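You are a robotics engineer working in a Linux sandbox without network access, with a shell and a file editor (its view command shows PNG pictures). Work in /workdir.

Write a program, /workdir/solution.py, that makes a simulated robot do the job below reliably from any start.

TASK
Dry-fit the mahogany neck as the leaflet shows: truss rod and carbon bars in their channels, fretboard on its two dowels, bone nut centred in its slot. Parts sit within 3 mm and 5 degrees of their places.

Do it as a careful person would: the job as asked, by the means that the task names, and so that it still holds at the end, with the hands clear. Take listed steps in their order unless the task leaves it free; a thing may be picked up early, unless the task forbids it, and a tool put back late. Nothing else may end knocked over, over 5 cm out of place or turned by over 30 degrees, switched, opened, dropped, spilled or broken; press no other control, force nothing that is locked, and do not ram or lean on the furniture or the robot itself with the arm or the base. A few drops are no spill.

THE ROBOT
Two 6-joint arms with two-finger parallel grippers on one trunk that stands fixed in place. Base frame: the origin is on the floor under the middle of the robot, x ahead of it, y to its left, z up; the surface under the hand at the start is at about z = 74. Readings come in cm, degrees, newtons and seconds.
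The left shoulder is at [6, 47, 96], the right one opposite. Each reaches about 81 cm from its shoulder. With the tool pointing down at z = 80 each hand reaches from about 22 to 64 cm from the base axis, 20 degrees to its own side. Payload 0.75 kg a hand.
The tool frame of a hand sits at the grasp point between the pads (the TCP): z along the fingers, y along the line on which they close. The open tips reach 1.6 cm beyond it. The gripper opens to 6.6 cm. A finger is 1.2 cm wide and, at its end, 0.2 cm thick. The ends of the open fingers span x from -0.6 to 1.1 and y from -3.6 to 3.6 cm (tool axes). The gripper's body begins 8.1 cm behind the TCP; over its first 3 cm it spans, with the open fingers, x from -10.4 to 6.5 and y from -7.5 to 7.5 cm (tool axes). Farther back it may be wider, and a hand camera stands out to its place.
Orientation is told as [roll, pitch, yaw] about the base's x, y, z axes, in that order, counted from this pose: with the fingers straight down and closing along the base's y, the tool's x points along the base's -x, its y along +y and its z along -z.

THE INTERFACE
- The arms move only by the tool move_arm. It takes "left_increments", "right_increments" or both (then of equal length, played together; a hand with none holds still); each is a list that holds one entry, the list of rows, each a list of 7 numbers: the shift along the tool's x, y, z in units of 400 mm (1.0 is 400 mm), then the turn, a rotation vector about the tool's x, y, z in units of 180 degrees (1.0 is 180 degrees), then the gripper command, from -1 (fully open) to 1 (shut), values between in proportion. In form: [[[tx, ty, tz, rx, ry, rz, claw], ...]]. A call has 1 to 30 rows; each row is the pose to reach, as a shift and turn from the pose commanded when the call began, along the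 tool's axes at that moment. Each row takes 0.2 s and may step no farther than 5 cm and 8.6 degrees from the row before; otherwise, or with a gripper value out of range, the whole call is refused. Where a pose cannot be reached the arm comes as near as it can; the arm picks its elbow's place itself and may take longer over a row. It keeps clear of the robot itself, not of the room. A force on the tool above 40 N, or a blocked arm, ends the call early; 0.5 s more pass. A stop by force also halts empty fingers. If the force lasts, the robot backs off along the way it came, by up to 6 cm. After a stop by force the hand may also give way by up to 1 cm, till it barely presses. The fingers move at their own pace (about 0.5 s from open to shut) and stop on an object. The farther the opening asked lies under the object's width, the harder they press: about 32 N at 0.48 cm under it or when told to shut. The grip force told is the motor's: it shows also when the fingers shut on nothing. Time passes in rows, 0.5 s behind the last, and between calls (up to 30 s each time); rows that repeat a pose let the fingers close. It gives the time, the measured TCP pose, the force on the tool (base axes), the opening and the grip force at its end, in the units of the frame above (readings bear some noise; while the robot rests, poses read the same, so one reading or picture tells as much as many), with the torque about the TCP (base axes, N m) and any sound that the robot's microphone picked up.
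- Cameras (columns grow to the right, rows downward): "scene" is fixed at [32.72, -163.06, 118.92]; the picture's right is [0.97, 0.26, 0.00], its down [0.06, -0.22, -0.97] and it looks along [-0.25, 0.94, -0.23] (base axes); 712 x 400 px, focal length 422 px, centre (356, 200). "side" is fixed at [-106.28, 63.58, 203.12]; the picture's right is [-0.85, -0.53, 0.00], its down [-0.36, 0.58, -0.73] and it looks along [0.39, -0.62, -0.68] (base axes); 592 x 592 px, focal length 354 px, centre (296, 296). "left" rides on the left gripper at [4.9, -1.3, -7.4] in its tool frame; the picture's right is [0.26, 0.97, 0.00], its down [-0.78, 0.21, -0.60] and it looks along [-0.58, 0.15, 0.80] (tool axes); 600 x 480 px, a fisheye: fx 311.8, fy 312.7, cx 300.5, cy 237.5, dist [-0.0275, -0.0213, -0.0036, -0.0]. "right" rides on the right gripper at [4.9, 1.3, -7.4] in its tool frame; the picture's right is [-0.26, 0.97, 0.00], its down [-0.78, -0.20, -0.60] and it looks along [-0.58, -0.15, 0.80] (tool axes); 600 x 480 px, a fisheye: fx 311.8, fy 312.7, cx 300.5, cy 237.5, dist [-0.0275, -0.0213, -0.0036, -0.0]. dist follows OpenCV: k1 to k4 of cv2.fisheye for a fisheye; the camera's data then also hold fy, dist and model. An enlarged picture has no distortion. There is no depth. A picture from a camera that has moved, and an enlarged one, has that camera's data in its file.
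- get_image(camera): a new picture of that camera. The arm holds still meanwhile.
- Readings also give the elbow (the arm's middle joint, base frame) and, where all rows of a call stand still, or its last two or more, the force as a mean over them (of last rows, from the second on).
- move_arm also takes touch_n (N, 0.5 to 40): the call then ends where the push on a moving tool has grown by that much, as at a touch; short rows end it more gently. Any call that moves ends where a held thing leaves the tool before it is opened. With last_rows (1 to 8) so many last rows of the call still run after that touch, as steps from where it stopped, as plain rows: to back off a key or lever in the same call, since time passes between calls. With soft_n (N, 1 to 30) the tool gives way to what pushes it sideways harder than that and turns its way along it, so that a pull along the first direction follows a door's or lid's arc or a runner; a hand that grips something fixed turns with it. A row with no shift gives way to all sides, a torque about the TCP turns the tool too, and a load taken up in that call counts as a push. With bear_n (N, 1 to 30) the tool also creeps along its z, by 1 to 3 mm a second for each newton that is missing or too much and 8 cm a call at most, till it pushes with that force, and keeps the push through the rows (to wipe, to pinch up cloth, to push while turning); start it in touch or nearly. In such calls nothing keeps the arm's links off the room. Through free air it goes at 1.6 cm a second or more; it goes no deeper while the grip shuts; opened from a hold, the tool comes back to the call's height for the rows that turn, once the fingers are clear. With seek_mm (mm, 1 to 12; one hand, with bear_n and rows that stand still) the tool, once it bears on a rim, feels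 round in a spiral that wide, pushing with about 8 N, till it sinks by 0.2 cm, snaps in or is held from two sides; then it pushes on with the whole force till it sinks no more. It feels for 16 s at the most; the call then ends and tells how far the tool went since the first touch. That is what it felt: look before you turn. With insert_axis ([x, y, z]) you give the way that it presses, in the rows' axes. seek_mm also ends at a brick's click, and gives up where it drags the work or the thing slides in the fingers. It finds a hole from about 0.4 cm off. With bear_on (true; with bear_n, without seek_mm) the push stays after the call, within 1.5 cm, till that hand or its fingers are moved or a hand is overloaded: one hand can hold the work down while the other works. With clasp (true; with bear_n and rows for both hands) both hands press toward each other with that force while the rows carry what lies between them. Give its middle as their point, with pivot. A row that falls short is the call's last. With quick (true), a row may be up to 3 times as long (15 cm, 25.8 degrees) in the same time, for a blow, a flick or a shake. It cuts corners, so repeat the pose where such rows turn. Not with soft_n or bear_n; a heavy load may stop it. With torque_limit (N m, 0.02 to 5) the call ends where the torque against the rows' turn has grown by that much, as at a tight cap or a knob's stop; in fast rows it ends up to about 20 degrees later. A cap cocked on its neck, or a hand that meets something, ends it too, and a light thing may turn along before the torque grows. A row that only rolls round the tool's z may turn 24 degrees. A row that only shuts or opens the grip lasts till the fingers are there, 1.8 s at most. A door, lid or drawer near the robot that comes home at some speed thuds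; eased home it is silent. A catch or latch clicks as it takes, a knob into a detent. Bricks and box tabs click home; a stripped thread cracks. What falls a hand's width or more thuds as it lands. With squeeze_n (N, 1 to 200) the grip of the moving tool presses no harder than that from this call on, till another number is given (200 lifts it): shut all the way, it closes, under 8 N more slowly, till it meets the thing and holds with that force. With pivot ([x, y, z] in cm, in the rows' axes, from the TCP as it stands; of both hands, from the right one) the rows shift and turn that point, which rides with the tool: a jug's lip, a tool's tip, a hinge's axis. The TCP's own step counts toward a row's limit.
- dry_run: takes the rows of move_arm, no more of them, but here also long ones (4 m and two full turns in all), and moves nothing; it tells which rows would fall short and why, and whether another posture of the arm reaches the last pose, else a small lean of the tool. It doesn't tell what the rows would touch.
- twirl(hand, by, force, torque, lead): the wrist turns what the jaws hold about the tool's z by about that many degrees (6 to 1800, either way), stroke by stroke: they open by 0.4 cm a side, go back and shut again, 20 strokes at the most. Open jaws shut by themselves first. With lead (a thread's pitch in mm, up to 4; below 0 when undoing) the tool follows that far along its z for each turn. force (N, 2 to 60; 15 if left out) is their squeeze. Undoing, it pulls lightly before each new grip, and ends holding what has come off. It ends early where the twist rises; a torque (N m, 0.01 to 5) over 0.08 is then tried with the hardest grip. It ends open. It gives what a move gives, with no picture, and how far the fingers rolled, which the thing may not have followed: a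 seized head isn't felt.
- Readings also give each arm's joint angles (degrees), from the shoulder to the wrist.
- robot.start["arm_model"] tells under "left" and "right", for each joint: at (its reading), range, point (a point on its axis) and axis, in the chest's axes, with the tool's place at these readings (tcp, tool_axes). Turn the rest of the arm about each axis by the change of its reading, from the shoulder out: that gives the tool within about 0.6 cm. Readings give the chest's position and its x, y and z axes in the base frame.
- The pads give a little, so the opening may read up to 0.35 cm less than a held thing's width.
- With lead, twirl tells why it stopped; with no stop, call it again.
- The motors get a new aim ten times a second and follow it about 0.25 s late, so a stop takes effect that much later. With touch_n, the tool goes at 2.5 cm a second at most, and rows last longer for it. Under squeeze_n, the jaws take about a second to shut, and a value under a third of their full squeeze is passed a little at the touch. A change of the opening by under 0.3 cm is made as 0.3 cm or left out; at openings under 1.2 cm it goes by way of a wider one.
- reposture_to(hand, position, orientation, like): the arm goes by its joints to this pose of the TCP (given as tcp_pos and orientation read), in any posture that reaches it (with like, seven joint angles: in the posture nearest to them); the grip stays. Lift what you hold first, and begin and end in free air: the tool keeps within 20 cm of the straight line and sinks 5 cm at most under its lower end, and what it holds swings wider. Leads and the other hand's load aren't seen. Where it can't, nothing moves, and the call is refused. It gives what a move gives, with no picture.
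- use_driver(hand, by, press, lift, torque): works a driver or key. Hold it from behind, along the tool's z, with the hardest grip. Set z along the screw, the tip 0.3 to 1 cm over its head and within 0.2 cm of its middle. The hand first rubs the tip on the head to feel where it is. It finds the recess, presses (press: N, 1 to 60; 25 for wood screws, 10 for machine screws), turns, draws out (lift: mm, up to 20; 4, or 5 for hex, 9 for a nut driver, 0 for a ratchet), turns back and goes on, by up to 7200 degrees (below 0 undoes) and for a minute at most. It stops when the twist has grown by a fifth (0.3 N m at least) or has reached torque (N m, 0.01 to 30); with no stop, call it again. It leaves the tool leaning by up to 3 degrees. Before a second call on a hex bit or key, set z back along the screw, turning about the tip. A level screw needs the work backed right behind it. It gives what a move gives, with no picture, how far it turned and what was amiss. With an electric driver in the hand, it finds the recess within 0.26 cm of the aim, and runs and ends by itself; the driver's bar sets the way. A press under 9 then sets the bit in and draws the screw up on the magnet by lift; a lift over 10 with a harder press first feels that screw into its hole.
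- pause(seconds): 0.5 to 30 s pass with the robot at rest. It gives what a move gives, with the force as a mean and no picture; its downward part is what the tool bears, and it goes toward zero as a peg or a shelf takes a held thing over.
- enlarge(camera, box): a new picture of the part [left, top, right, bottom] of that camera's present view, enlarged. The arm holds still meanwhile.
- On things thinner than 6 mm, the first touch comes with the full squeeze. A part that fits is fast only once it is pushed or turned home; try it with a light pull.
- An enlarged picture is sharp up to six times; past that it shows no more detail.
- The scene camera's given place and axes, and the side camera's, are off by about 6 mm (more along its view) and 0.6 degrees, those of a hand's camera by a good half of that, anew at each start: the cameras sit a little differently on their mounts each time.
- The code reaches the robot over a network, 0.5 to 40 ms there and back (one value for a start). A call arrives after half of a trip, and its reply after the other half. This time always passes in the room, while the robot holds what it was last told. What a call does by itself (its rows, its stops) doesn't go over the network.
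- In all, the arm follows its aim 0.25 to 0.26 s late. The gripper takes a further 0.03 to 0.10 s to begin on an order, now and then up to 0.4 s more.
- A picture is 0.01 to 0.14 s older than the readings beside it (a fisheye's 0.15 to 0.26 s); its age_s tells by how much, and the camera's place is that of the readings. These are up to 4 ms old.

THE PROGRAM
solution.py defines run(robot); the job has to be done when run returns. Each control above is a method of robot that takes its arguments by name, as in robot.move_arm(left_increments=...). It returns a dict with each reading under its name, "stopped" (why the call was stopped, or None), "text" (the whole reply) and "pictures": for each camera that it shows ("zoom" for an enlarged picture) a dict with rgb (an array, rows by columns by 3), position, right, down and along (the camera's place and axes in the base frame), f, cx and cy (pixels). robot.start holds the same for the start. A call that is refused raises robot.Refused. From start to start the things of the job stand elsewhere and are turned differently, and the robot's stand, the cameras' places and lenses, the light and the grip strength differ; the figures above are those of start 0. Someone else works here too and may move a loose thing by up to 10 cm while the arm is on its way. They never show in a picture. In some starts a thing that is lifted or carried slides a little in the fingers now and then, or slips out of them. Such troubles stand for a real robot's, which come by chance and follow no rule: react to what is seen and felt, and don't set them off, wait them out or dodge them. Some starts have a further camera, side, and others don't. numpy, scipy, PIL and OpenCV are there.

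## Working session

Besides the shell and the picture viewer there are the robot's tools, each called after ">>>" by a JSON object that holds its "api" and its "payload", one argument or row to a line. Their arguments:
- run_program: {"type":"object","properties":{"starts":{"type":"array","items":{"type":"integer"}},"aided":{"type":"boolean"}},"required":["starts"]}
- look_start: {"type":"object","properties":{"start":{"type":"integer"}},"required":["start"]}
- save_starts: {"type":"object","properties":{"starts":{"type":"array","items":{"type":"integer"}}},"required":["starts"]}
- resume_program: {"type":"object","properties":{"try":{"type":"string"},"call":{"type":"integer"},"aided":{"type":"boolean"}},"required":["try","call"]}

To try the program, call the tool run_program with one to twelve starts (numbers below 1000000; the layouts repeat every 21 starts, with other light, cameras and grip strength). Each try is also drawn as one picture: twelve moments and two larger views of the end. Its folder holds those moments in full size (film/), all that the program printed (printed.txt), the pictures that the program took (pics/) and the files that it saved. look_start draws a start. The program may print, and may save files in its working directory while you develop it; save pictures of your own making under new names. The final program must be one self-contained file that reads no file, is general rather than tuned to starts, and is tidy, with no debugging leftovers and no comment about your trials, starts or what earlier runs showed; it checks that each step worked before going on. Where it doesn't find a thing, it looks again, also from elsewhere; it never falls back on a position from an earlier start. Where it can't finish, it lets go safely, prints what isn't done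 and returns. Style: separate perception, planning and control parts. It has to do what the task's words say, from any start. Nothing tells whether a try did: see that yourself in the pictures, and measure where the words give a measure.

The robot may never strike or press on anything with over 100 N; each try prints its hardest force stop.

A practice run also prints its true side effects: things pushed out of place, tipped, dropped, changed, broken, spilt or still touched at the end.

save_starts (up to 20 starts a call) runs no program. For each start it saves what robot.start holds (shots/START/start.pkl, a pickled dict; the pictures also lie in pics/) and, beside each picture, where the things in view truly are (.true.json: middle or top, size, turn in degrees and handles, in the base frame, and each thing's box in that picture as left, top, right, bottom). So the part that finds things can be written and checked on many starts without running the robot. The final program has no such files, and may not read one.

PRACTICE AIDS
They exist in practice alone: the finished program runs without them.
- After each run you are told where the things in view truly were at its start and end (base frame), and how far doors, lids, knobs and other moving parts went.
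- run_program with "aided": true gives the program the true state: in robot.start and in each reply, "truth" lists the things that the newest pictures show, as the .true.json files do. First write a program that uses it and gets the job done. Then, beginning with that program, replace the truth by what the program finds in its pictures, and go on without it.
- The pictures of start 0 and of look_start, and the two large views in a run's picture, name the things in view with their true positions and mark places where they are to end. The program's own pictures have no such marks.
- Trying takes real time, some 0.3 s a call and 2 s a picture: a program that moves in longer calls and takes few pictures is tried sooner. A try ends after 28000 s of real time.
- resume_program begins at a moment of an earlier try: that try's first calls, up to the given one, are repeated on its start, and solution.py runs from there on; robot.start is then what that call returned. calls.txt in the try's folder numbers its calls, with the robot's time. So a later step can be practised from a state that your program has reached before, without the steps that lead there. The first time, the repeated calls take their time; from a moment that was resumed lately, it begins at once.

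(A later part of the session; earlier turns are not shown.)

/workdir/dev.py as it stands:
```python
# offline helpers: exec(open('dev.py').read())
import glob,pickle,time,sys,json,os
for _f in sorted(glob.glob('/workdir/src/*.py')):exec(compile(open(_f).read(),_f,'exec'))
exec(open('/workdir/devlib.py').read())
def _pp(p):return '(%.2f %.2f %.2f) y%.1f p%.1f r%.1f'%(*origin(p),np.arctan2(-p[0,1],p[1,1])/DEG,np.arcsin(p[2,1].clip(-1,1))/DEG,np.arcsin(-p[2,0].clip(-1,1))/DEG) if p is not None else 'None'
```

```bash
cd /workdir; cat hooks.py | head -150; cat brief.sh log.sh
```

```text
import sys,pickle,time,os,traceback
sys.stdout=open('out.txt','w',buffering=1)
np.set_printoptions(precision=2,suppress=True,linewidth=200)
cv2.setNumThreads(1)
try:
    import ctypes
        for _n in('scipy_openblas_set_num_threads64_','scipy_openblas_set_num_threads','openblas_set_num_threads'):
            if hasattr(ctypes.CDLL(_l),_n):getattr(ctypes.CDLL(_l),_n)(1)
except Exception as _e:print(_e)
T0=time.time();os.makedirs('dbg',exist_ok=True);NOTE=[0]
def _l(v,n=2):return '['+' '.join('%g'%(round(x,n)+0) for x in np.ravel(v))+']'
def _tw(t):return _l(t[:3])+_l(t[3:]/DEG,1)
def _pp(p):return '(%.2f %.2f %.2f) y%.1f p%.1f r%.1f'%(*origin(p),np.arctan2(-p[0,1],p[1,1])/DEG,np.arcsin(p[2,1].clip(-1,1))/DEG,np.arcsin(-p[2,0].clip(-1,1))/DEG) if p is not None else 'None'
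def _vd(v):return vars(v)|dict(screens=[(s.corners,s.planes) for s in v.screens],fingers=[f.corners for f in v.fingers])
def _say(*a):
    if LAND[0]:print();LAND[0]=0
    print(f'[{NOTE[0]:3d} c{CALLS[0]} {time.time()-T0:.0f}s]',*a)
def _note(self,kind,*a):
    if kind=='land':
        k,m=a
        if k==0:print('      land',end='')
        print(' %.0f'%(abs(m[:,:2]).max()*100)+'/%.0f'%(m[np.abs(m[:,2]).argmax(),2]*100),end='');LAND[0]=1;return
    if kind=='sank':print('   sank %.0fN%s'%(a[0],_l(a[1])),end='');LAND[0]=1;return
    if kind=='state':
        pickle.dump(dict(hands=[{k:v for k,v in vars(h).items() if k not in('robot','partner','linkage','calibration','held')}|dict(cal={k:v for k,v in vars(h.calibration).items() if k!='linkage'}) for h in self.hands],parts=[(p.place,p.goal) for p in self.parts],leaflet=self.leaflet.corners,stands=[self.stands.get(s) for s in(BLOCK,ROD_REST,BOARD_REST)],surveys=self.surveys),open(f'dbg/state_{CALLS[0]}.pkl','wb'));return
    if kind=='noway':
        h,G=a;_say('NOWAY',h.side,'q',(h.q/DEG).round(),'other',(h.partner.q/DEG).round(),[(h.calibration.joints(g)/DEG).round().tolist() for g in G[:2]],origin(G[0]) if G else '');return
    if LAND[0]:print();LAND[0]=0
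    NOTE[0]+=1
    if kind in('look','first'):
        hand,views,fit=a[:3];t=tw(twist_between(np.eye(4),fit.place,origin(hand.tool)))
        _say(f'  {kind} {hand.side} n{len(views)} sup {fit.support:.2f}/{fit.count} x {fit.cross_support:.2f}/{fit.cross_count} d',t,np.round(a[3:],2),'eye',views[0].eye.round(0))
    elif kind in('measure','inspect'):
        hand,views,fit,p=a;k=p if kind=='inspect' else p.kind
        d=_tw(twist_between(p.place,fit.place,origin(p.place))) if kind=='measure' else ''
        _say(f'{kind} {k.name} sup {fit.support:.2f}/{fit.count} x {fit.cross_support:.2f}/{fit.cross_count}',_pp(fit.place),'d',d,'w %.2f'%hand.opening,_true(k,fit.place))
        pickle.dump(dict(views=[_vd(v) for v in views],place=fit.place,kind=k.name,guess=getattr(p,'place',None)),open(f'dbg/{NOTE[0]:03d}.pkl','wb'))
    elif kind=='side':
        V,g=a;o=[]
        for ys in (np.arange(-17,-8.,.5),np.arange(17,8.,-.5)):o+=['%.1f/%.1f'%(black_share(V,carry(g,[(0,y,.3) for y in ys]))[0],black_share(V,carry(g,[(x,y,.5) for y in ys for x in(-.18,.18)]))[1])]
        _say('OFFSETS side',*o,_true(BAR_KIND,g));pickle.dump(dict(views=[_vd(v) for v in V],place=g,kind=BAR_KIND.name,guess=None),open(f'dbg/{NOTE[0]:03d}.pkl','wb'))
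    elif kind=='mount':_say('mount',_tw(a[0]),a[1:])
    elif kind=='found':_say('found',a[0].kind.name,_pp(a[0].place))
    elif kind=='candidate':_say('  cand',a[0].name,'%.2f q%.2f/%d'%(a[1],a[2].quality,a[2].count),_pp(a[2].place))
    elif kind=='plan':
        p,t=a
        if not t.hand:return _say('plan',p.kind.name,'NONE')
        g=t.grasp['tool'];J=t.hand.calibration.joints
        _say('plan',p.kind.name,t.hand.side,'cost %.1f'%t.cost,'tip',_l(point(g,TIP)),'z',_l(g[:3,2]),'y',_l(g[:3,1]),'q',_l(J(t.start@g)/DEG,0),_l(J(t.goal@g)/DEG,0),'to',_pp(t.goal).split(' p')[0])
    elif kind=='gripped':_say('gripped %.2f %.0fN'%(a[0].opening,a[0].squeeze))
    elif kind=='sunk':
        h,p,g,stop=a;_say('sunk stop %.2f'%stop,'by readings',(carry(h.tool@p.hold,p.kind.marks)-carry(g,p.kind.marks)).round(2).tolist())
    elif kind=='offsets':
        p,o=a;_say('OFFSETS' if p.hold is not None else 'hover',*map(_l,o))
    elif kind=='halt':_say('HALT',a[0].side,(a[1]['stopped'] or '')[11:95],a[1][a[0].side+'_ft_force'],[k for k in a[1] if 'reach' in k],'tip',_l(point(a[0].tool,TIP)))
    else:_say(kind,*a)
LAND=[0];CALLS=[0]
Workshop.note=_note;Hand.note=_note;Fitter.PATIENCE=3
class _Robot:
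    def __init__(s,r):s._r=r;s.start=r.start;s.Refused=r.Refused
    def __getattr__(s,n):
        CALLS[0]+=1;f=getattr(s._r,n)
        def g(**k):
            r=f(**k);t=r.get('truth')
            if t and r.get('pictures'):_truth(t)
            return r
        return g
TR={};NECK0=[]
def _truth(t):
    t=t['things'] if isinstance(t,dict) else t
    for nm in('truss rod','carbon bar','black dowel','dotted fretboard','top nut','mahogany neck'):
        L=[e for e in t if e['name'].endswith(nm)]
        if L:TR[nm]=(CALLS[0],L)
    if not NECK0 and 'mahogany neck' in TR:NECK0.append(TR['mahogany neck'][1][0])
def _true(k,place):
    L=[v for n,v in TR.items() if n.endswith(k.name)]
    if not L or 'mahogany neck' not in TR:return ''
    n=TR['mahogany neck'][1][0];c=np.array(n['centre']);R=turn(-(n['yaw']+90)*DEG,Z)
    P=[(R@(e['centre']-c)+(0,0,c[2]-74),e) for e in L[0][1]];p,e=min(P,key=lambda x:norm(x[0]-origin(place)))
    m=c-NECK0[0]['centre']
    return 'T%s y%d t%d'%(_l(p,1),e['yaw']-n['yaw'],e['tilt'])+(' old' if CALLS[0]-L[0][0]>3 else '')+(' NECK%s %d'%(_l(m,1),n['yaw']-NECK0[0]['yaw']) if abs(m).max()>.15 or n['yaw']!=NECK0[0]['yaw'] else '')
_run=run
_init=Workshop.__init__;_stock0=Workshop.take_stock
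def _resume(path):
    "dev: continue from a pickled state (file runs/RUN/dbg/state_CALL.pkl)"
    S=pickle.load(open(path,'rb'));CALLS[0]=int(path.split('_')[-1][:-4])
    def init(self,robot):
        robot.start=pickle.load(open(os.path.dirname(path)+'/start.pkl','rb'));_init(self,robot)
        for h,d in zip(self.hands,S['hands']):vars(h.calibration).update(d.pop('cal'));vars(h).update(d)
        for p,(a,b) in zip(self.parts,S['parts']):p.place,p.goal=a,b
        self.leaflet=Solid(S['leaflet']);self.stands={s:p for s,p in zip((BLOCK,ROD_REST,BOARD_REST),S['stands']) if p is not None};self.surveys=S['surveys']
    def stock(self):Workshop.take_stock=_stock0
    Workshop.__init__=init;Workshop.take_stock=stock
def run(robot):
    robot=_Robot(robot)
    if robot.start.get('truth'):_truth(robot.start['truth'])
    if 'arm_model' not in robot.start or CALLS[0] or os.path.exists('/workdir/resume.txt'):_resume(open('/workdir/resume.txt').read().strip())
    else:pickle.dump(robot.start,open('dbg/start.pkl','wb'))
    try:_run(robot)
    except Exception:print();print(traceback.format_exc())
    _say('END')
_survey0=Workshop.survey
def _survey(self):
    V=_survey0(self)
    pickle.dump(dict(views=[_vd(v) for v in V],mounting=[h.calibration.mounting() for h in self.hands],parts=[(p.place,p.goal) for p in self.parts]),open(f'dbg/survey{self.surveys}.pkl','wb'))
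    return V
Workshop.survey=_survey
#!/bin/bash
# brief.sh run start : one line per step
grep -E "plan|OFFS|Setb|HALT|NOWAY|gripped|None|Trace|Error|END|seated|Not fit|inside|sank" runs/$1_start$2/out.txt | sed -E 's/^\[ *([0-9]+) c([0-9]+) [0-9]+s\] OFFSETS/ o\1/; s/^\[.*\] gripped/ g/; s/^\[.*\] inside/ in/; s/^ +(land[^s]*)?sank/ s/; s/ +sank//g; s/ tip \[.* q / q /; s/([[ (-])0\./\1./g' | cut -c1-${3:-230} | awk '/^ [ogis]/{printf "%s",$0;next}{printf "\n%s\n",$0}' | grep -v '^$'
#!/bin/bash
# log.sh run start [from-pattern] [width]
sed -n "/${3:-plan}/,\$p" runs/$1_start$2/out.txt | grep -v "  look " | cut -c1-${4:-170}
```

```bash
cd /workdir; grep -nE 'nut|Setb|HALT|block' runs/037_start79/out.txt | grep -vE 'cand|land' | cut -c1-220 | head -60
```

```text
34:[ 34 c118 512s] inspect nut sup 0.89/281 x 0.62/61 (-8.14 24.40 0.59) y9.2 p-0.1 r1.1 d  w 6.60 T[-8.1 24.3 0.6] y189 t0
35:[ 35 c118 512s] found nut (-8.14 24.40 0.59) y9.2 p-0.1 r1.1
295:[264 c994 1818s] inspect nut sup 0.87/339 x 0.78/77 (-8.26 24.29 0.29) y3.2 p-0.3 r87.9 d  w 6.60 T[-8.2 24.2 0.2] y183 t90
296:[265 c994 1818s] found nut (-8.26 24.29 0.29) y3.2 p-0.3 r87.9
297:[266 c994 1824s] plan nut NONE
298:Setback: the nut is out of reach.
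320:[288 c1098 1931s] inspect nut sup 0.86/339 x 0.79/77 (-8.27 24.30 0.30) y3.2 p-0.2 r88.4 d  w 6.60 T[-8.2 24.2 0.2] y183 t90
321:[289 c1098 1931s] found nut (-8.27 24.30 0.30) y3.2 p-0.2 r88.4
322:[290 c1098 1938s] plan nut NONE
323:Setback: the nut is out of reach.
345:[312 c1201 2044s] inspect nut sup 0.87/341 x 0.77/77 (-8.27 24.32 0.31) y3.2 p-0.3 r88.0 d  w 6.60 T[-8.2 24.2 0.2] y183 t90
346:[313 c1201 2044s] found nut (-8.27 24.32 0.31) y3.2 p-0.3 r88.0
347:[314 c1201 2050s] plan nut NONE
348:Setback: the nut is out of reach.
349:Not fitted: nut.
```

```bash
cd /workdir; grep -vE '  look |cand' runs/037_start79/out.txt | cut -c1-200 | sed -n '1,200p' | grep -nE 'found|plan|Setb|gripped|inspect' | cut -c1-190 | head -50; ls runs/037_start79/film | head -20
```

```text
7:[ 24 c108 272s] found fretboard (10.07 1.15 1.70) y0.6 p0.0 r0.9
8:[ 26 c108 352s] found truss rod (-10.18 -12.29 1.90) y0.5 p0.0 r0.4
9:[ 28 c108 398s] found carbon bar (-18.56 -12.33 1.65) y0.5 p-0.1 r0.0
10:[ 30 c108 443s] found carbon bar (-14.35 -12.31 1.68) y0.5 p-0.0 r0.1
11:[ 34 c118 512s] inspect nut sup 0.89/281 x 0.62/61 (-8.14 24.40 0.59) y9.2 p-0.1 r1.1 d  w 6.60 T[-8.1 24.3 0.6] y189 t0
12:[ 35 c118 512s] found nut (-8.14 24.40 0.59) y9.2 p-0.1 r1.1
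13:[ 39 c127 530s] inspect dowel sup 0.95/120 x 0.94/48 (-22.25 21.71 1.07) y8.9 p0.3 r0.3 d  w 6.60 T[-22.1 21.6 0.9] y19 t0
14:[ 40 c127 530s] found dowel (-22.25 21.71 1.07) y8.9 p0.3 r0.3
15:[ 44 c137 546s] inspect dowel sup 0.96/120 x 0.96/48 (-22.47 18.57 1.06) y86.6 p0.4 r0.6 d  w 6.60 T[-22.3 18.5 0.9] y135 t0
16:[ 45 c137 546s] found dowel (-22.47 18.57 1.06) y86.6 p0.4 r0.6
17:[ 46 c137 546s] plan truss rod right cost 0.3 tip [0 0 -0.02] z [0 0 -1] y [1 0 0] q [19 34 97 -1 48 107] [17 51 64 -1 66 106] to (0.00 -10.38 2.65) y-0.0
20:[ 51 c166 584s] gripped 0.52 31N
35:[ 82 c275 760s] plan carbon bar right cost 0.5 tip [0 0 -0.04] z [0 0 -1] y [1 0 0] q [23 25 117 -1 38 112] [20 49 66 -1 65 109] to (-1.15 -8.56 2.80) y-0.0
38:[ 87 c296 786s] gripped 0.40 31N
49:[110 c375 914s] plan carbon bar right cost 0.6 tip [0 0 -0.04] z [0 0 -1] y [1 0 0] q [21 30 108 -1 43 109] [19 54 56 -1 70 108] to (1.15 -8.56 2.80) y-0.0
52:[115 c401 941s] gripped 0.40 31N
63:[138 c472 1052s] plan dowel right cost 0.2 tip [0 0 0.3] z [0 0 -1] y [1 0 0] q [58 51 65 -1 64 -120] [-2 47 69 -1 63 -113] to (1.25 -29.21 2.80) y-160.0
66:[143 c490 1075s] gripped 0.46 31N
79:[165 c576 1230s] plan dowel right cost 0.9 tip [0 -0.22 0.43] z [0 -0.5 -0.87] y [1 0 0] q [68 48 77 -38 44 83] [37 57 55 2 38 -6] to (1.25 13.15 2.80) y130.0
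82:[170 c601 1257s] gripped 0.46 31N
100:[197 c702 1409s] plan fretboard right cost 4.0 tip [-0.04 -2.56 -0.56] z [0.15 0.5 -0.85] y [0.98 0 0.17] q [15 68 38 29 59 92] [2 29 121 59 35 35] to (-14.35 -12.29 1.90) y0.4
103:[202 c727 1436s] gripped 5.06 32N
106:[207 c750 1471s] plan fretboard right cost 0.3 tip [0 0 -0.2] z [0 0 -1] y [1 0 0] q [21 29 108 -1 42 109] [19 51 61 -1 67 108] to (0.00 -8.54 3.40) y-0.0
109:[212 c772 1491s] gripped 4.98 31N
128:[264 c994 1818s] inspect nut sup 0.87/339 x 0.78/77 (-8.26 24.29 0.29) y3.2 p-0.3 r87.9 d  w 6.60 T[-8.2 24.2 0.2] y183 t90
129:[265 c994 1818s] found nut (-8.26 24.29 0.29) y3.2 p-0.3 r87.9
130:[266 c994 1824s] plan nut NONE
131:Setback: the nut is out of reach.
134:[288 c1098 1931s] inspect nut sup 0.86/339 x 0.79/77 (-8.27 24.30 0.30) y3.2 p-0.2 r88.4 d  w 6.60 T[-8.2 24.2 0.2] y183 t90
135:[289 c1098 1931s] found nut (-8.27 24.30 0.30) y3.2 p-0.2 r88.4
136:[290 c1098 1938s] plan nut NONE
137:Setback: the nut is out of reach.
140:[312 c1201 2044s] inspect nut sup 0.87/341 x 0.77/77 (-8.27 24.32 0.31) y3.2 p-0.3 r88.0 d  w 6.60 T[-8.2 24.2 0.2] y183 t90
141:[313 c1201 2044s] found nut (-8.27 24.32 0.31) y3.2 p-0.3 r88.0
142:[314 c1201 2050s] plan nut NONE
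143:Setback: the nut is out of reach.
00_0s.png
01_57s.png
02_97s.png
03_190s.png
04_298s.png
05_420s.png
06_647s.png
07_856s.png
08_1053s.png
09_1300s.png
10_1523s.png
11_1799s.png
```

```bash
cd /workdir; sed -n 1,266p src/20_models.py | head -190
```

```text
# ======================================================================================================
# Models: the shapes of the neck, the parts and the gripper, and the edges that a camera can see on them
# ======================================================================================================
# A contrast holds weights on log red, green and blue; the weighted sum is higher on an edge's inner side.
LIGHT = np.array([0.55, 0.4, 0.05])
DARK = -LIGHT
SOOT = np.array([-1.0, 0.0, 0.8])
BLUE = np.array([-0.6, 0.0, 0.6])
PALE = np.array([-1.0, 0.0, 1.1])
ANY = np.zeros(3)
BLACK, AZURE, WHITE, BROWN = range(4)
EDGE = np.dtype([("point", float, 3), ("tangent", float, 3), ("inward", float, 3), ("contrast", float, 3),
                 ("faces", float, (2, 3)), ("spacing", float)])


def edge_samples(points, tangent, inward, contrast, faces, spacing):
    samples = np.zeros(len(points), EDGE)
    for name, value in zip(EDGE.names, (points, tangent, inward, contrast, faces, spacing)):
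        samples[name] = value
    return samples


def line(start, end, inward, contrast, faces=(Z, -Z)):
    """Samples of a straight edge, each with the spacing at which it is needed.

    The edge shows where just one of its two faces looks at the camera; by default it always does.
    """
    start, way = np.array(start, float), np.subtract(end, start)
    count = 2 ** int(np.ceil(np.log2(max(norm(way) / 0.2, 4 if norm(way) > 0.3 else 2))))
    index = np.arange(1, count)
    spacing = np.maximum(norm(way), 1.5) * (index & -index) / count
    return edge_samples(start + np.outer(index / count, way), unit(way), inward, contrast, faces, spacing)


def ring(centre, radius, contrast):
    index = np.arange(1, 17)
    out = turn(index * np.pi / 8, Z) @ X
    return edge_samples(centre + radius * out, np.cross(Z, out), -out, contrast, (Z, -Z), 0.3 * (index & -index))


def rectangle(xs, ys, z, contrast):
    corners = np.array([(xs[i], ys[j], z) for i, j in ((0, 0), (1, 0), (1, 1), (0, 1))])
    return np.concatenate([line(a, b, unit(corners.mean(axis=0) - (a + b) / 2), contrast)
                           for a, b in zip(corners, np.roll(corners, -1, axis=0))])


def silhouette(solid, contrast):
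    return np.concatenate([line(a, b, -unit(faces.sum(axis=0)), contrast, faces) for a, b, faces in solid.ridges()])


def creases(solid):
    """The edges between two faces that are both in sight."""
    return np.concatenate([line(a, b, unit(faces[0] - faces[1]), ANY, faces * [[1], [-1]]) for a, b, faces in solid.ridges()])


def mirrored(edges):
    """The edges together with their mirror image in x."""
    twin = edges.copy()
    for name in ("point", "tangent", "inward", "faces"):
        twin[name][..., 0] *= -1
    return np.concatenate([edges, twin])


def probes(colour, weight, xs, ys, zs=(0,)):
    """Points at which a colour speaks for a shape (weight above 0) or against it: x, y, z, colour, weight."""
    points = np.array(list(itertools.product(xs, ys, zs)), float)
    return np.column_stack([points, np.tile((colour, weight / len(points)), (len(points), 1))])


def streak(colour, start, end, flank, z=0):
    """Probes for a coloured line along y with none of that colour beside it or beyond its ends."""
    along, beyond = np.linspace(start + 0.2, end - 0.2, int(np.clip((end - start) * 4, 6, 90))), (0.6, 0.9, 1.2)
    return np.vstack([probes(colour, 1, [0], along, [z]), probes(colour, -0.8, (-flank, flank), along, [z]),
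                      probes(colour, -0.4, [0], [*np.subtract(start, beyond), *np.add(end, beyond)], [z])])


@dataclass(eq=False)
class Shape:
    """A rigid thing, with its stances: each way in which it can lie, and the probes for it as it lies so.

    Its outline may look too wide or too narrow by its fuzz, and is sampled a gap of pixels apart.
    """
    solids: list
    edges: np.ndarray
    stances: list = ()
    axis: np.ndarray = field(default_factory=lambda: Y)
    fuzz: float = 0.04
    gap: float = 9.0

    @property
    def corners(self):
        return np.vstack([solid.corners for solid in self.solids])

    @property
    def size(self):
        return np.ptp(self.corners, axis=0)

    @cached_property
    def wires(self):
        return np.vstack([solid.wires(min(0.7, self.size.max() / 8)) for solid in self.solids])

    def solids_at(self, place):
        return [solid.at(place) for solid in self.solids]


NECK_TOP, HEAD_TOP, JIG_TOP, CLAMP_TOP = 3.1, 2.34, 0.89, 2.03
HEEL, NUT_SLOT = -32.05, (14.96, 15.59)
NECK_OUTLINE = ((2.9, HEEL), (2.15, 16.35))
HEAD_OUTLINE = ((2.2, 16.35), (2.34, 17.14), (3.715, 19.88), (3.15, 30.3), (1.5, 32.05))
ROD_CHANNEL_END, POCKET_END = 11.02, -28.76
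BAR_CHANNEL_X, BAR_CHANNEL_Y = 1.15, (-26.65, 9.52)
DOWEL_HOLES = ((1.25, -29.21), (1.25, 13.15))
TUNER_HOLES = tuple(itertools.product((-2.01, 2.01), (21.375, 25.2, 29.03)))
CLAMPS = (((2.835, 4.275), (-27.08, -23.06)), ((2.28, 3.735), (7.92, 11.93)), ((-4.275, -2.835), (-27.08, -23.06)),
          ((-3.735, -2.28), (7.92, 11.93)), ((-2.19, 2.19), (-33.41, HEEL)), ((-1.5, 1.5), (32.07, 33.8)))
BENCH_X, BENCH_Y = (-23.5, 40.0), (-39.0, 36.0)


def neck_shape():
    jig = box((-5, 5), (-34.04, 34.04), (0, JIG_TOP))
    solids = [jig, slab(NECK_OUTLINE, (JIG_TOP, NECK_TOP)), slab(HEAD_OUTLINE[1:], (JIG_TOP, HEAD_TOP))]
    solids += [box(xs, ys, (JIG_TOP, CLAMP_TOP)) for xs, ys in CLAMPS]
    rim = NECK_TOP - 0.02
    half = [line((*NECK_OUTLINE[0], rim), (*NECK_OUTLINE[1], rim), -X, LIGHT),
            line((0.525, HEEL, rim), (0.525, POCKET_END, rim), X, LIGHT),
            line((0.335, POCKET_END, rim), (0.335, ROD_CHANNEL_END, rim), X, LIGHT),
            line((0.525, HEEL, rim), (2.9, HEEL, rim), Y, ANY),
            rectangle((BAR_CHANNEL_X - 0.295, BAR_CHANNEL_X + 0.295), BAR_CHANNEL_Y, rim, DARK)]
    half += [line((*a, HEAD_TOP), (*b, HEAD_TOP), -X, LIGHT) for a, b in zip(HEAD_OUTLINE[1:3], HEAD_OUTLINE[2:4])]
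    edges = [mirrored(np.concatenate(half)), silhouette(jig, DARK),
             line((-0.335, ROD_CHANNEL_END, rim), (0.335, ROD_CHANNEL_END, rim), Y, LIGHT)]
    edges += [line((-2, y, rim), (2, y, rim), side * Y, LIGHT) for y, side in zip((*NUT_SLOT, 16.35), (-1, 1, -1))]
    edges += [rectangle(xs, ys, CLAMP_TOP - 0.02, LIGHT) for xs, ys in CLAMPS]
    edges += [ring((*hole, rim), 0.32, DARK) for hole in DOWEL_HOLES]
    edges += [ring((*hole, HEAD_TOP), 0.49, DARK) for hole in TUNER_HOLES]
    return Shape(solids, np.concatenate(edges), fuzz=0.001)


def plain_shape(solid, contrast, marks):
    return Shape([solid], silhouette(solid, contrast), [(UPRIGHT, marks)])


def rod_shape():
    """Only the blue sleeve has edges to go by: the metal ends mirror what is around them."""
    sleeve = (-16.75, 20.0)
    body, brass = stick(0.6, sleeve, 0.9, 0.1), cylinder(0.45, (-21.4, -18.4), Y)
    ends = [stick(0.6, ys, 0.9, 0.1) for ys in ((-18.4, sleeve[0]), (sleeve[1], 21.4))]
    edges = silhouette(body, BLUE)
    edges = [edges[abs(edges["tangent"] @ Y) > 0.9]]
    for y, inward in zip(sleeve, (Y, -Y)):
        edges.append(line((-0.27, y, 0.45), (0.27, y, 0.45), inward, BLUE, (Z, 0 * Z)))
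        edges.append(mirrored(line((0.3, y, -0.4), (0.3, y, 0.4), inward, BLUE, (X, 0 * X))))
    marks = np.vstack([streak(AZURE, *sleeve, 0.9), probes(BROWN, 0.2, [0], np.linspace(-21, -18.8, 8))])
    return Shape([body, *ends, brass], np.concatenate(edges), [(UPRIGHT, marks)])


BOARD_LENGTH, SCALE_LENGTH = 47.0, 63.6
BOARD_Y = NUT_SLOT[0] - BOARD_LENGTH / 2


def board_half_width(y):
    return np.interp(y, (-BOARD_LENGTH / 2, BOARD_LENGTH / 2), (2.9, 2.15))


def board_shape():
    body = slab([(board_half_width(y), y) for y in (-BOARD_LENGTH / 2, BOARD_LENGTH / 2)], (-0.3, 0.3))
    frets = BOARD_LENGTH / 2 - SCALE_LENGTH * (1 - 2 ** (-np.arange(23) / 12))
    fields = (frets[:-1] + frets[1:]) / 2
    dots = fields[[2, 4, 6, 8, 11, 14, 16, 18]]
    edges = [silhouette(body, ANY), ring((0.22, fields[11], 0.3), 0.29, DARK)]
    edges += [ring((x, y - BOARD_Y, 0.3), 0.35, DARK) for x, y in DOWEL_HOLES]
    edges += [ring((1.22, y, 0.3), 0.29, DARK) for y in dots]
    for y, side in itertools.product(frets[1:], (-1, 1)):
        edges.append(line((-2, y + side * 0.045, 0.3), (2, y + side * 0.045, 0.3), -side * Y, DARK))
    marks = [probes(BLACK, 1.3, [1.22], dots, [0.3]), probes(BLACK, -1.3, [1.22], [*(dots - 1), *(dots + 1)], [0.3])]
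    return Shape([body], np.concatenate(edges), [(UPRIGHT, np.vstack(marks))])


def rest_shape(half_width, spans, top):
    """Two cross bars on a low spine."""
    bars = [box((-half_width, half_width), ys, (0, top)) for ys in (spans, np.negative(spans))]
    across, middle = np.linspace(-half_width + 0.4, half_width - 0.4, 20), np.mean(spans)
    along = np.linspace(2 - middle, middle - 2, 12)
    marks = [probes(BROWN, 1, across, (-middle, middle), [1.2]),
             probes(BROWN, -1, across, np.outer((-1, 1), (middle - 2, middle + 2)).ravel(), [1.2]),
             probes(BROWN, 0.6, (-0.8, 0.8), along, [0.6]), probes(BROWN, -0.6, (-1.6, 1.6), along, [0.6])]
    solids = [*bars, box((-1.1, 1.1), (-middle, middle), (0, 0.65))]
    return Shape(solids, np.concatenate([silhouette(solid, -BLUE) for solid in solids]), [(UPRIGHT, np.vstack(marks))])
```

```bash
cd /workdir; sed -n 190,266p src/20_models.py; sed -n '/\[212 c772/,/\[264 c994/p' runs/037_start79/out.txt | grep -v '  look' | cut -c1-190 | tail -22
```

```text
def block_shape():
    inner, outer = np.linspace(-4, 4, 9), (-5.3, 5.3)
    marks = [probes(BROWN, 1, inner, inner, [0.6]), probes(BROWN, -0.5, inner, outer, [0.6]),
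             probes(BROWN, -0.5, outer, inner, [0.6])]
    return plain_shape(box((-4.5, 4.5), (-4.5, 4.5), (-1, 1)), -BLUE, np.vstack(marks))


def dowel_shape():
    heights = (-0.6, -0.2, 0.2, 0.6)
    marks = [probes(BLACK, 1, [0], [0], heights), probes(BLACK, -0.6, (-0.8, 0.8), [0], heights),
             probes(BLACK, -0.6, [0], (-0.8, 0.8), heights), probes(BLACK, -0.3, [0], [0], (1.6, 2.0))]
    body = Solid(np.vstack([cylinder(0.3, (-0.825, 0.825), Z).corners, cylinder(0.225, (-0.9, 0.9), Z).corners]))
    stances = [(UPRIGHT, np.vstack(marks)), (turn(np.pi / 2, X), streak(BLACK, -0.9, 0.9, 0.9))]
    return Shape([body], silhouette(body, SOOT), stances, Z, gap=4.5)


def nut_shape():
    body = box((-0.25, 0.25), (-2.15, 2.15), (-0.6, 0.6))
    stances = [(attitude, streak(WHITE, -2.15, 2.15, 1.2, top)) for attitude, top in ((UPRIGHT, 0.5), (turn(np.pi / 2, Y), 0.2))]
    return Shape([body], np.concatenate([silhouette(body, PALE), creases(body)]), stances, gap=6)


NECK, ROD, BOARD, DOWEL, BLOCK = neck_shape(), rod_shape(), board_shape(), dowel_shape(), block_shape()
BAR = plain_shape(stick(0.5, (-18, 18), 0.6, 0.04), SOOT, streak(BLACK, -18, 18, 0.8))
NUT = nut_shape()
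BARE_NECK = Shape(NECK.solids, NECK.edges[(NECK.edges["point"][:, 2] > CLAMP_TOP) | (abs(NECK.edges["tangent"] @ Y) > 0.7)],
                  fuzz=NECK.fuzz)
BOARD_SPAN = 14.0
ROD_REST, BOARD_REST = rest_shape(5.6, (12, 14), 1.6), rest_shape(3.45, (BOARD_SPAN - 0.8, BOARD_SPAN + 0.8), 1.4)

BENCH = box((-100, 100), (-100, 100), (-5, 0))
HARDWARE_TRAY = [box((-20, 16), (-70, BENCH_Y[0]), (0, 2)), box((-20, 16), (-70, -40.5), (0, 4.5))]


def leaflet_solid(ends):
    """The standing leaflet, from the two ends of its foot."""
    along = unit(ends[1] - ends[0])
    back = np.cross(along, Z)
    return Solid([end + side * 1.5 * along + depth * back + z * Z for end, side in zip(ends, (-1, 1))
                  for depth, z in ((-0.3, 0), (10.5, 27.5), (15, 27.5), (22, 0))])


# The robot's own deck, in the base frame.
DECK = box((-30, 16.5), (-62, 62), (75, 84.5))

# The gripper, in its tool frame. The fingers are given shut, the one on the side of +y.
TIP_X, TIP_Z, FULL_OPENING = (-0.16, 0.85), 1.6, 6.6
TIP = np.array([np.mean(TIP_X), 0, TIP_Z])
FINGER = (Solid([(x, y, z) for xs, ys, z in ((TIP_X, (0, 0.16), TIP_Z), ((-1.55, 1.7), (0.33, 2.0), -2.6))
                 for x in xs for y in ys]),
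          Solid([(x, y, z) for xs, ys, z in (((-1.55, 1.7), (0.33, 2.0), -2.6), ((-2.3, 2.9), (0.5, 2.7), -4.6),
                                             ((-3.2, 2.6), (0.8, 2.9), -8.1)) for x in xs for y in ys]))
PALM = (box((-3.2, 2.6), (-7.5, 7.5), (-11, -8.1)), box((-3.8, 3.8), (-3.8, 3.8), (-21, -11)),
        box((-10.4, -3), (-2.6, 2.6), (-14.5, -9.5)))
LENS_HOUSING = box((2.6, 6.5), (-2.8, 2.8), (-10.5, -7.0))
OTHER_SIDE = pose(rotation=np.diag([1.0, -1, 1]))


def finger_places(opening):
    return pose((0, opening / 2, 0)), OTHER_SIDE @ pose((0, opening / 2, 0))


def finger_solids(opening):
    return [solid.at(place) for place in finger_places(opening) for solid in FINGER]


def fingertip_edges(opening):
    """The outline that the hand's own camera sees of both fingertips."""
    edges = []
    for side in (-1, 1):
        back, front = (np.array([x, side * opening / 2, TIP_Z]) for x in TIP_X)
        outer = front + (0, side * 0.162, 0)
        edges += [line(back, front, side * Y, DARK), line(front, outer, -X, DARK),
                  line(outer, outer + (0.22, side * 0.553, -1.2), -side * Y - X, DARK),
                  line(back, back + (-0.495, side * 0.125, -1.5), side * Y, DARK)]
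    return np.concatenate(edges)
[212 c772 1491s] gripped 4.98 31N
[216 c788 1512s] measure fretboard sup 0.92/2345 x 0.90/1474 (0.15 -8.72 5.39) y-0.4 p-1.3 r0.5 d [0.04 0.03 0.02][0 0 -0.2] w 4.98 T[0.1 -8.6 5.4] y0 t1
      land 21/-26 34/-153 10/-35 17/-26 11/-20
[220 c805 1531s] measure fretboard sup 0.91/2024 x 0.88/1263 (-0.07 -8.51 4.69) y0.1 p-1.0 r-1.3 d [-0.02 0.02 0.04][0 0 0] w 4.98 T[-0.1 -8.4 4.6] y0 t2
      land 12/-18 12/-23 13/-11 14/8 15/11 18/22 20/-22 14/20 8/-14 6/-12 14/9 7/-13 6/9
[221 c817 1550s] hover [0.05 0.05 0.15] [-0.05 0.05 0.15] [0 0.06 0.06]
[225 c830 1571s] measure fretboard sup 0.89/2019 x 0.85/1262 (0.03 -8.25 3.99) y-0.0 p-0.1 r-1.8 d [-0.03 0.03 0.03][1.3 -0.2 0] w 4.98 T[0 -8.3 3.9] y0 t2
[226 c830 1571s] OFFSETS [0.04 0.29 0.61] [0.03 0.29 0.65] [0.04 0.29 0.51]
      land 25/-54 68/-21 11/-36 12/9
[230 c848 1592s] measure fretboard sup 0.90/2024 x 0.85/1261 (-0.04 -8.69 4.61) y-0.3 p-0.8 r-0.3 d [0.02 -0.04 0][0.4 0.2 0] w 4.98 T[-0.1 -8.7 4.6] y0 t1
      land 17/22 9/-29 13/13 4/9
[231 c851 1597s] hover [0.03 0.02 0.2] [0.04 0.02 0.06] [0.04 0.02 0.11]
[235 c864 1652s] measure fretboard sup 0.84/2022 x 0.83/1263 (-0.09 -8.45 3.51) y-0.1 p0.2 r-0.0 d [0 0.15 0.06][1.5 0 0] w 4.98 T[-0.1 -8.5 3.4] y0 t0
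[236 c864 1652s] OFFSETS [-0.07 0.09 0.19] [-0.12 0.09 0.03] [-0.09 0.09 0.11]
[240 c878 1690s] measure fretboard sup 0.89/2085 x 0.84/1242 (-0.12 -8.46 3.46) y0.0 p0.0 r0.2 d [-0.12 0.08 0.06][0 0.2 0] w 6.08 T[-0.1 -8.6 3.4] y0 t0
[241 c878 1690s] OFFSETS [-0.14 0.08 0.06] [-0.11 0.08 0.05] [-0.12 0.08 0.07]
      land 13/-86 14/17 15/21 30/-11 15/-13 8/11
[243 c898 1711s]   first right n1 sup 0.97/135 x 0.83/12 d [-0.02  0.07  0.12 -0.24  0.05 -0.04] [] eye [ -5. -24.  30.]
[252 c945 1757s]   first left n1 sup 1.00/158 x 1.00/23 d [-0.05  0.1  -0.   -0.37 -0.11 -0.05] [] eye [-7. 26. 28.]
[261 c985 1806s]   cand nut 1.68 q0.74/340 (-8.26 24.31 0.31) y3.2 p0.3 r89.7
[264 c994 1818s] inspect nut sup 0.87/339 x 0.78/77 (-8.26 24.29 0.29) y3.2 p-0.3 r87.9 d  w 6.60 T[-8.2 24.2 0.2] y183 t90
```

```bash
cd /workdir; cat show.py | head -40; cat mock.py | head -90; python3 - <<'E'
import pickle,glob,numpy as np
np.set_printoptions(precision=2,suppress=True)
fs=sorted(glob.glob('runs/037_start79/dbg/state_*.pkl'),key=lambda f:int(f.split('_')[-1][:-4]))
for f in fs[-5:]:
    S=pickle.load(open(f,'rb'));b=S['stands'][0];print(f,b[:3,3],np.degrees(np.arctan2(b[1,0],b[0,0])))
E
```

```text
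# show.py run n [n...] [size=..] [cols=..] [neck]
exec(open('/workdir/dev.py').read())
A=sys.argv[2:];kw=dict(a.split('=') for a in A if '=' in a);ims=[]
for n in [int(a) for a in A if a.isdigit()]:
    V,p,k,S=load_dbg(sys.argv[1],n)
    for i,v in enumerate(V):
        if 'only' in kw and str(i) not in kw['only'].split(','):continue
        if 'zoom' in A and v.picture.get('model')=='fisheye':continue
        ims.append(label(canvas(v) if 'raw' in A else draw(v,NECK,np.eye(4)) if 'neck' in A else draw(v,k.shape,p),f'{n}.{i}'))
sheet(ims,int(kw.get('cols',4)),int(kw.get('size',400)))
# offline logic test: python3 mock.py START [exp file]   (ideal arms, truth instead of fits, no contact)
import sys,os,glob,pickle,json,time
ST=int(sys.argv[1]);D=f'/tmp/mock/x_start{ST}';os.makedirs(D,exist_ok=True);os.chdir(D)
for _f in sorted(glob.glob('/workdir/src/*.py')):exec(compile(open(_f).read(),_f,'exec'))
exec(open('/workdir/devlib.py').read())
exec(compile(open('/workdir/hooks.py').read().replace("sys.stdout=open('out.txt','w',buffering=1)","").replace('pickle.dump(','(lambda *a:0)('),'hooks.py','exec'))
for _f in sys.argv[2:]:
    if _f.endswith('.py'):exec(compile(open('/workdir/'+_f).read(),_f,'exec'))
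LAY=json.load(open('/workdir/exp/layouts.json'))[str(ST%21)]
NK=pose((*LAY['neck'],74));BACK=inverse(NK)
class Refused(Exception):pass
class Robot:
    Refused=Refused
    def __init__(s):
        s.start=pickle.load(open(f'/workdir/shots/{ST%21}/start.pkl','rb'));s.calls=0;s.t=0;s.pics=0
        s.H={k:Hand(s,k) for k in('left','right')};s.cmd={k:h.command for k,h in s.H.items()};s.w={k:6.6 for k in s.H};s.held={}
        s.things=[[k,np.array(p)] for k in KINDS for p in LAY[k.name]]
    def tool(s,k):return BACK@s.cmd[k]
    def reply(s):
        r=dict(stopped=None)
        for k,h in s.H.items():
            q=h.linkage.inverse(s.cmd[k]);a=np.zeros(7);a[JOINTS]=q/DEG*h.linkage.signs;c=h.linkage.forward(q)
            r|={k+'_joint angles':a,k+'_tcp_pos':origin(c),k+'_orientation':Rotation.from_matrix(c[:3,:3]@np.diag([-1.,1,-1])).as_euler('xyz',degrees=True),k+'_grip_width':s.w[k],k+'_grasp_force':30.*(k in s.held),k+'_ft_force':[0,0,0]}
            if norm(origin(c)-origin(s.cmd[k]))>.3:r['out of reach']=1
        return r
    def move_arm(s,**kw):
        s.calls+=1
        for k in s.H:
            if k+'_increments' not in kw:continue
            rows=np.array(kw[k+'_increments'][0]);s.t+=len(rows)*.2+.5;r=rows[-1];assert len(rows)<=30
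            s.cmd[k]=s.cmd[k]@pose(r[:3]*40,turn(1.,r[3:6]*np.pi));w=3.3*(1-r[6]);T=s.tool(k)
            if k in s.held:
                th,hold,wd=s.held[k];th[1]=T@hold
                for g in th[0].goals:
                    g=min((g@y for y in th[0].symmetries),key=lambda p:norm(twist_between(p,th[1],origin(p))*[1,1,1,3,3,3]))
                    o=carry(th[1],th[0].marks)-carry(g,th[0].marks)
                    if abs(o[:,:2]).max()<1 and o[:,2].min()<th[0].seat-.1:th[1]=shifted(g,Z*max(0,o[:,2].min()))
                if w>wd:
                    del s.held[k]
                    for g in th[0].goals:
                        if norm(origin(g)-origin(th[1]))<1.5:th[1]=min((g@y for y in th[0].symmetries),key=lambda p:norm(twist_between(p,th[1],origin(p))))
            elif w<s.w[k]:
                for th in s.things:
                    pts=carry(inverse(th[1])@T,[(x,y,z) for x in np.linspace(*TIP_X,5) for y in np.arange(-3.3,3.3,.05) for z in(1.55,1.3,1.1,.9,.7,.5,.3,.1,-.1)])
                    ins=th[0].shape.solids[0].distance(pts)<0
                    if ins.any():
                        y=carry(inverse(T)@th[1],pts[ins])[:,1];wd=np.ptp(y)+.05
                        if wd>w and abs(y).max()<s.w[k]/2+.05:
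                            th[1]=shifted(th[1],-T[:3,1]*(y.max()+y.min())/2);s.held[k]=th,inverse(T)@th[1],wd-.1
            s.w[k]=s.held[k][2] if k in s.held else w
        return s.reply()
    def reposture_to(s,hand,position,orientation,**kw):
        s.cmd[hand]=pose(position,Rotation.from_euler('xyz',orientation,degrees=True).as_matrix()@np.diag([-1.,1,-1]));return s.reply()
    def pic(s,k,zoom):
        s.pics+=1;c=s.cmd[k]@s.H[k].told_mount;p=dict(s.start['pictures'][k],position=origin(c),right=c[:3,0],down=c[:3,1],along=c[:3,2]);return p
    def pause(s,seconds):return s.reply()
    def get_image(s,camera):return dict(pictures={camera:s.pic(camera,0)})
    def enlarge(s,camera,box):return dict(pictures=dict(zoom=s.pic(camera,1)))
Hand.PLAY=Hand.PLAY*0
_rk,_pl=Fitter.rake,Fitter.pull
def _board():return [t for t in R.things if t[0] is BOARD_KIND][0]
def _rake(s,edge,way,d):
    h=_rk(s,edge,way,d);print('RAKE %.1f'%d,h.side)
    if abs(edge[2]-2)<.1 and edge[0]>5:_board()[1]=Swing(s.stands[BOARD_REST],point(h.calibration.mounting(),h.linkage.shoulder))(_board()[1],d*28/24)
    else:LAY['block']=shifted(np.array(LAY['block']),way*d)
    return h
def _pull(s,sw,d):
    h=_pl(s,sw,d);print('PULL %.1f'%d,h.side);_board()[1]=sw(_board()[1],d);return h
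Fitter.rake,Fitter.pull=_rake,_pull
R=Robot()
def fit_shape(views,shape,guess,doubt,reaches,pivot=None):
    if shape in(NECK,BARE_NECK):return Fit(pose(),np.eye(6)*1e5,1,500,1,50)
    c=[p@y for k,p in R.things if k.shape is shape for y in k.symmetries]
    p=min(c,key=lambda p:norm(twist_between(guess,p,origin(guess))*[1,1,1,3,3,3]));ok=float(norm(origin(p)-origin(guess))<2.5)
    return Fit(p if ok else guess,np.eye(6)*1e4,ok,300,ok,20)
def search_neck(view,guess,*a):return guess
def _stock(self,*a,**k):
    for h in self.hands:
        if not h.calibration.tools:
            h.bias*=0;h.calibration=Calibration(h.linkage,BACK);h.calibration.learn(h.q,BACK@h.linkage.forward(h.q),np.eye(6)*1e-6);self.park(h)
    self.leaflet=leaflet_solid(np.array(LAY['leaflet']))
    self.stands={BLOCK:np.array(LAY['block']),ROD_REST:np.array(LAY['rod rest']),BOARD_REST:np.array(LAY['board rest'])}
    for k in KINDS:
        free=[p for kk,p in R.things if kk is k and not any(q.goal is not None and norm(origin(q.goal)-origin(p))<.5 for q in self.parts)]
        for part,p in zip([q for q in self.parts if q.kind is k and q.goal is None],free):part.place=p
Workshop.take_stock=_stock
if 'quiet' in sys.argv:
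    _n0=_note
    def _note(self,kind,*a):
        if kind not in('look','land','measure','offsets','sunk','gripped','found'):_n0(self,kind,*a)
runs/037_start79/dbg/state_750.pkl [-13.56  24.49   1.  ] 0.046690713467927324
runs/037_start79/dbg/state_878.pkl [-13.56  24.49   1.  ] 0.046690713467927324
runs/037_start79/dbg/state_994.pkl [-15.33  24.73   1.  ] 89.73593924885964
runs/037_start79/dbg/state_1098.pkl [-15.35  24.73   1.  ] -0.23974140259743779
runs/037_start79/dbg/state_1201.pkl [-15.35  24.73   1.  ] -0.12334677464921304
```

```bash
cd /workdir; for s in 68 63 64 67 69 77 78 80 83; do echo "== $s"; awk '/plan nut/{n++} n>=1' runs/037_start$s/out.txt | grep -E 'plan nut|measure nut|inside|sank|Setb|gripped' | sed -E 's/^\[ *([0-9]+) c[0-9]+ [0-9]+s\]/\1/; s/sup [^(]*//; s/ d \[.*\] w/ w/; s/^ +land[^s]*//; s/ +sank//g; s/([[ (-])0\./\1./g; s/measure nut/m/' | cut -c1-150 | tail -$([ $s = 68 ] && echo 16 || echo 7); done
```

```text
== 68
322 plan nut right cost .3 tip [0 0 .2] z [0 0 -1] y [1 0 0] q [35 48 71 14 58 121] [53 52 65 0 65 -130] to (-20.00 12.00 .60) y-90.0
326 m (-10.61 3.81 1.58) y-5.7 p12.6 r6.8 w 3.29 T[-10.6 3.8 1.5] y-6 t15
327 gripped .38 27N
331 m (-19.92 11.85 2.17) y-89.4 p0.4 r-.9 w .38 T[-19.8 11.9 2.1] y270 t1
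332 plan nut left cost 3.5 tip [-.02 -.44 .54] z [.05 .71 -.71] y [1 0 .07] q [-71 55 72 59 50 69] [-51 68 40 44 49 105] to (.00 15.28 3.40) y-90.0
336 m (-20.02 11.97 .62) y-91.1 p-.1 r-.2 w 3.25 T[-20 12 .6] y269 t0
337 gripped .38 27N
341 m (.16 15.37 4.92) y-90.3 p-.9 r-.4 w .38 T[.2 15.3 4.9] y-90 t5
345 m (-.18 15.46 3.85) y-90.5 p-.5 r-.6 w .38 T[-.2 15.4 3.8] y270 t4
 0N[.02 .03 -.35]
347 inside .25
351 m (-.03 15.35 3.47) y-90.0 p-.6 r-.6 w .38 T[0 15.3 3.4] y-90 t4
356 m (.00 15.41 3.46) y-89.9 p-.3 r-18.7 w 1.48 T[0 15.4 3.4] y270 t25
sank 0N[-.03 -.03 -.64]
362 m (.10 15.38 3.70) y-91.3 p-2.5 r-27.4 w 2.00 T[.1 15.7 3.3] y-90 t90
Setback: the nut is not where it should be.
== 63
223 m (.02 15.17 4.35) y-90.2 p0.7 r-1.5 w .38 T[0 15.2 4.3] y270 t5
225 inside .01
229 m (.15 15.20 4.30) y-90.6 p-.6 r-.0 w .38 T[.1 15.2 4.3] y270 t3
 0N[.23 0 -.19] 3N[.16 .16 -.5]
231 inside .34
235 m (.10 15.25 3.43) y-89.6 p-1.2 r-.5 w .38 T[.1 15.3 3.4] y270 t3
240 m (.12 15.27 3.36) y-89.8 p-.0 r2.0 w 1.48 T[.2 15.3 3.4] y270 t0
== 64
302 m (7.08 11.14 .64) y-13.7 p0.4 r-.1 w 5.90 T[7.1 11.1 .6] y-14 t0
303 gripped 4.18 33N
307 m (-.18 15.23 4.82) y-90.0 p-.7 r0.4 w 4.18 T[-.2 15.2 4.8] y270 t0
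311 m (.02 15.35 4.24) y-90.0 p1.2 r0.6 w 4.18 T[0 15.3 4.2] y270 t2
313 inside .2
317 m (.06 15.26 3.40) y-89.9 p1.3 r1.0 w 4.18 T[0 15.2 3.5] y-90 t2
322 m (.01 15.32 3.40) y-89.8 p-.5 r2.4 w 5.28 T[0 15.2 3.4] y-90 t0
== 67
239 m (-21.79 28.19 .76) y7.0 p-.1 r-.4 w 3.29 T[-21.7 28.2 .6] y187 t0
240 gripped .38 31N
244 m (.07 15.46 4.77) y-90.4 p0.3 r-.2 w .36 T[0 15.4 4.7] y90 t2
248 m (.19 15.43 4.28) y-89.3 p-.5 r0.7 w .36 T[.1 15.4 4.2] y91 t3
250 inside .09
254 m (.12 15.34 3.62) y-89.8 p0.3 r0.5 w .36 T[0 15.3 3.6] y90 t4
259 m (.08 15.25 3.39) y-89.6 p0.3 r2.1 w 1.46 T[.1 15.3 3.4] y90 t0
== 69
234 m (-20.09 12.05 .64) y90.3 p-.1 r-.4 w 3.30 T[-20 12.1 .6] y-90 t0
235 gripped .37 33N
239 m (-.17 15.26 4.78) y90.1 p1.4 r-.2 w .37 T[-.2 15.3 4.7] y-90 t1
243 m (-.15 15.35 4.10) y89.8 p-1.3 r1.0 w .37 T[-.2 15.4 4] y-90 t2
245 inside .05
249 m (.05 15.26 3.60) y90.1 p-1.3 r1.5 w .37 T[0 15.3 3.6] y-90 t2
254 m (.01 15.29 3.38) y89.8 p-.7 r-.2 w 1.48 T[0 15.3 3.4] y-90 t0
== 77
298 inside -.05
302 m (-.08 15.17 4.12) y-89.9 p0.0 r0.3 w .39 T[-.1 15.3 4.1] y-90 t1
304 inside .03
308 m (.11 15.07 4.13) y-90.3 p0.5 r0.5 w .39 T[0 15.2 4.1] y270 t2
310 inside .05
314 m (.03 15.19 3.55) y-89.4 p0.0 r1.3 w .39 T[0 15.3 3.5] y-90 t2
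319 m (.03 15.29 3.41) y-89.5 p0.2 r-.2 w 1.48 T[0 15.3 3.4] y-90 t0
== 78
238 m (.12 15.02 4.91) y-90.0 p-1.3 r0.1 w .39 T[.1 15.1 4.9] y-90 t2
242 m (-.04 15.20 4.20) y-89.6 p1.3 r1.2 w .39 T[-.1 15.3 4.2] y-89 t3
244 inside -.01
248 m (-.04 15.15 4.05) y-89.9 p-2.1 r0.5 w .39 T[-.1 15.3 4.1] y-90 t2
250 inside .09
254 m (.10 15.19 3.58) y-89.9 p-2.3 r1.1 w .36 T[0 15.3 3.6] y-90 t1
259 m (.18 15.27 3.37) y-89.9 p0.2 r1.6 w 1.48 T[.1 15.3 3.4] y-90 t0
== 80
250 m (-19.93 14.82 .68) y113.0 p-.4 r0.7 w 3.27 T[-19.9 14.8 .6] y-67 t0
251 gripped .38 28N
255 m (.44 14.96 4.90) y89.4 p0.6 r1.1 w .38 T[.4 14.9 4.9] y270 t0
259 m (.02 15.28 4.07) y90.1 p-.5 r-.1 w .38 T[-.1 15.2 4.1] y-90 t2
261 inside .12
265 m (.10 15.32 3.55) y89.9 p-1.3 r-.1 w .38 T[0 15.3 3.6] y270 t2
270 m (-.06 15.26 3.40) y88.8 p0.3 r-.5 w 1.48 T[-.1 15.3 3.4] y269 t0
== 83
249 m (-13.14 34.38 .76) y80.5 p0.1 r-4.6 w 3.30 T[-13.1 34.2 .6] y260 t0
250 gripped .36 33N
254 m (-.09 15.42 4.44) y-90.0 p-1.7 r0.4 w .36 T[0 15.3 4.4] y90 t4
258 m (.05 15.46 4.31) y-89.9 p-.4 r-1.7 w .36 T[.1 15.4 4.2] y90 t5
260 inside .18
264 m (.02 15.32 3.40) y-90.4 p-.7 r-2.5 w .36 T[.1 15.2 3.4] y89 t5
269 m (.13 15.28 3.39) y-90.4 p0.3 r1.3 w 1.47 T[.1 15.3 3.4] y90 t0
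```

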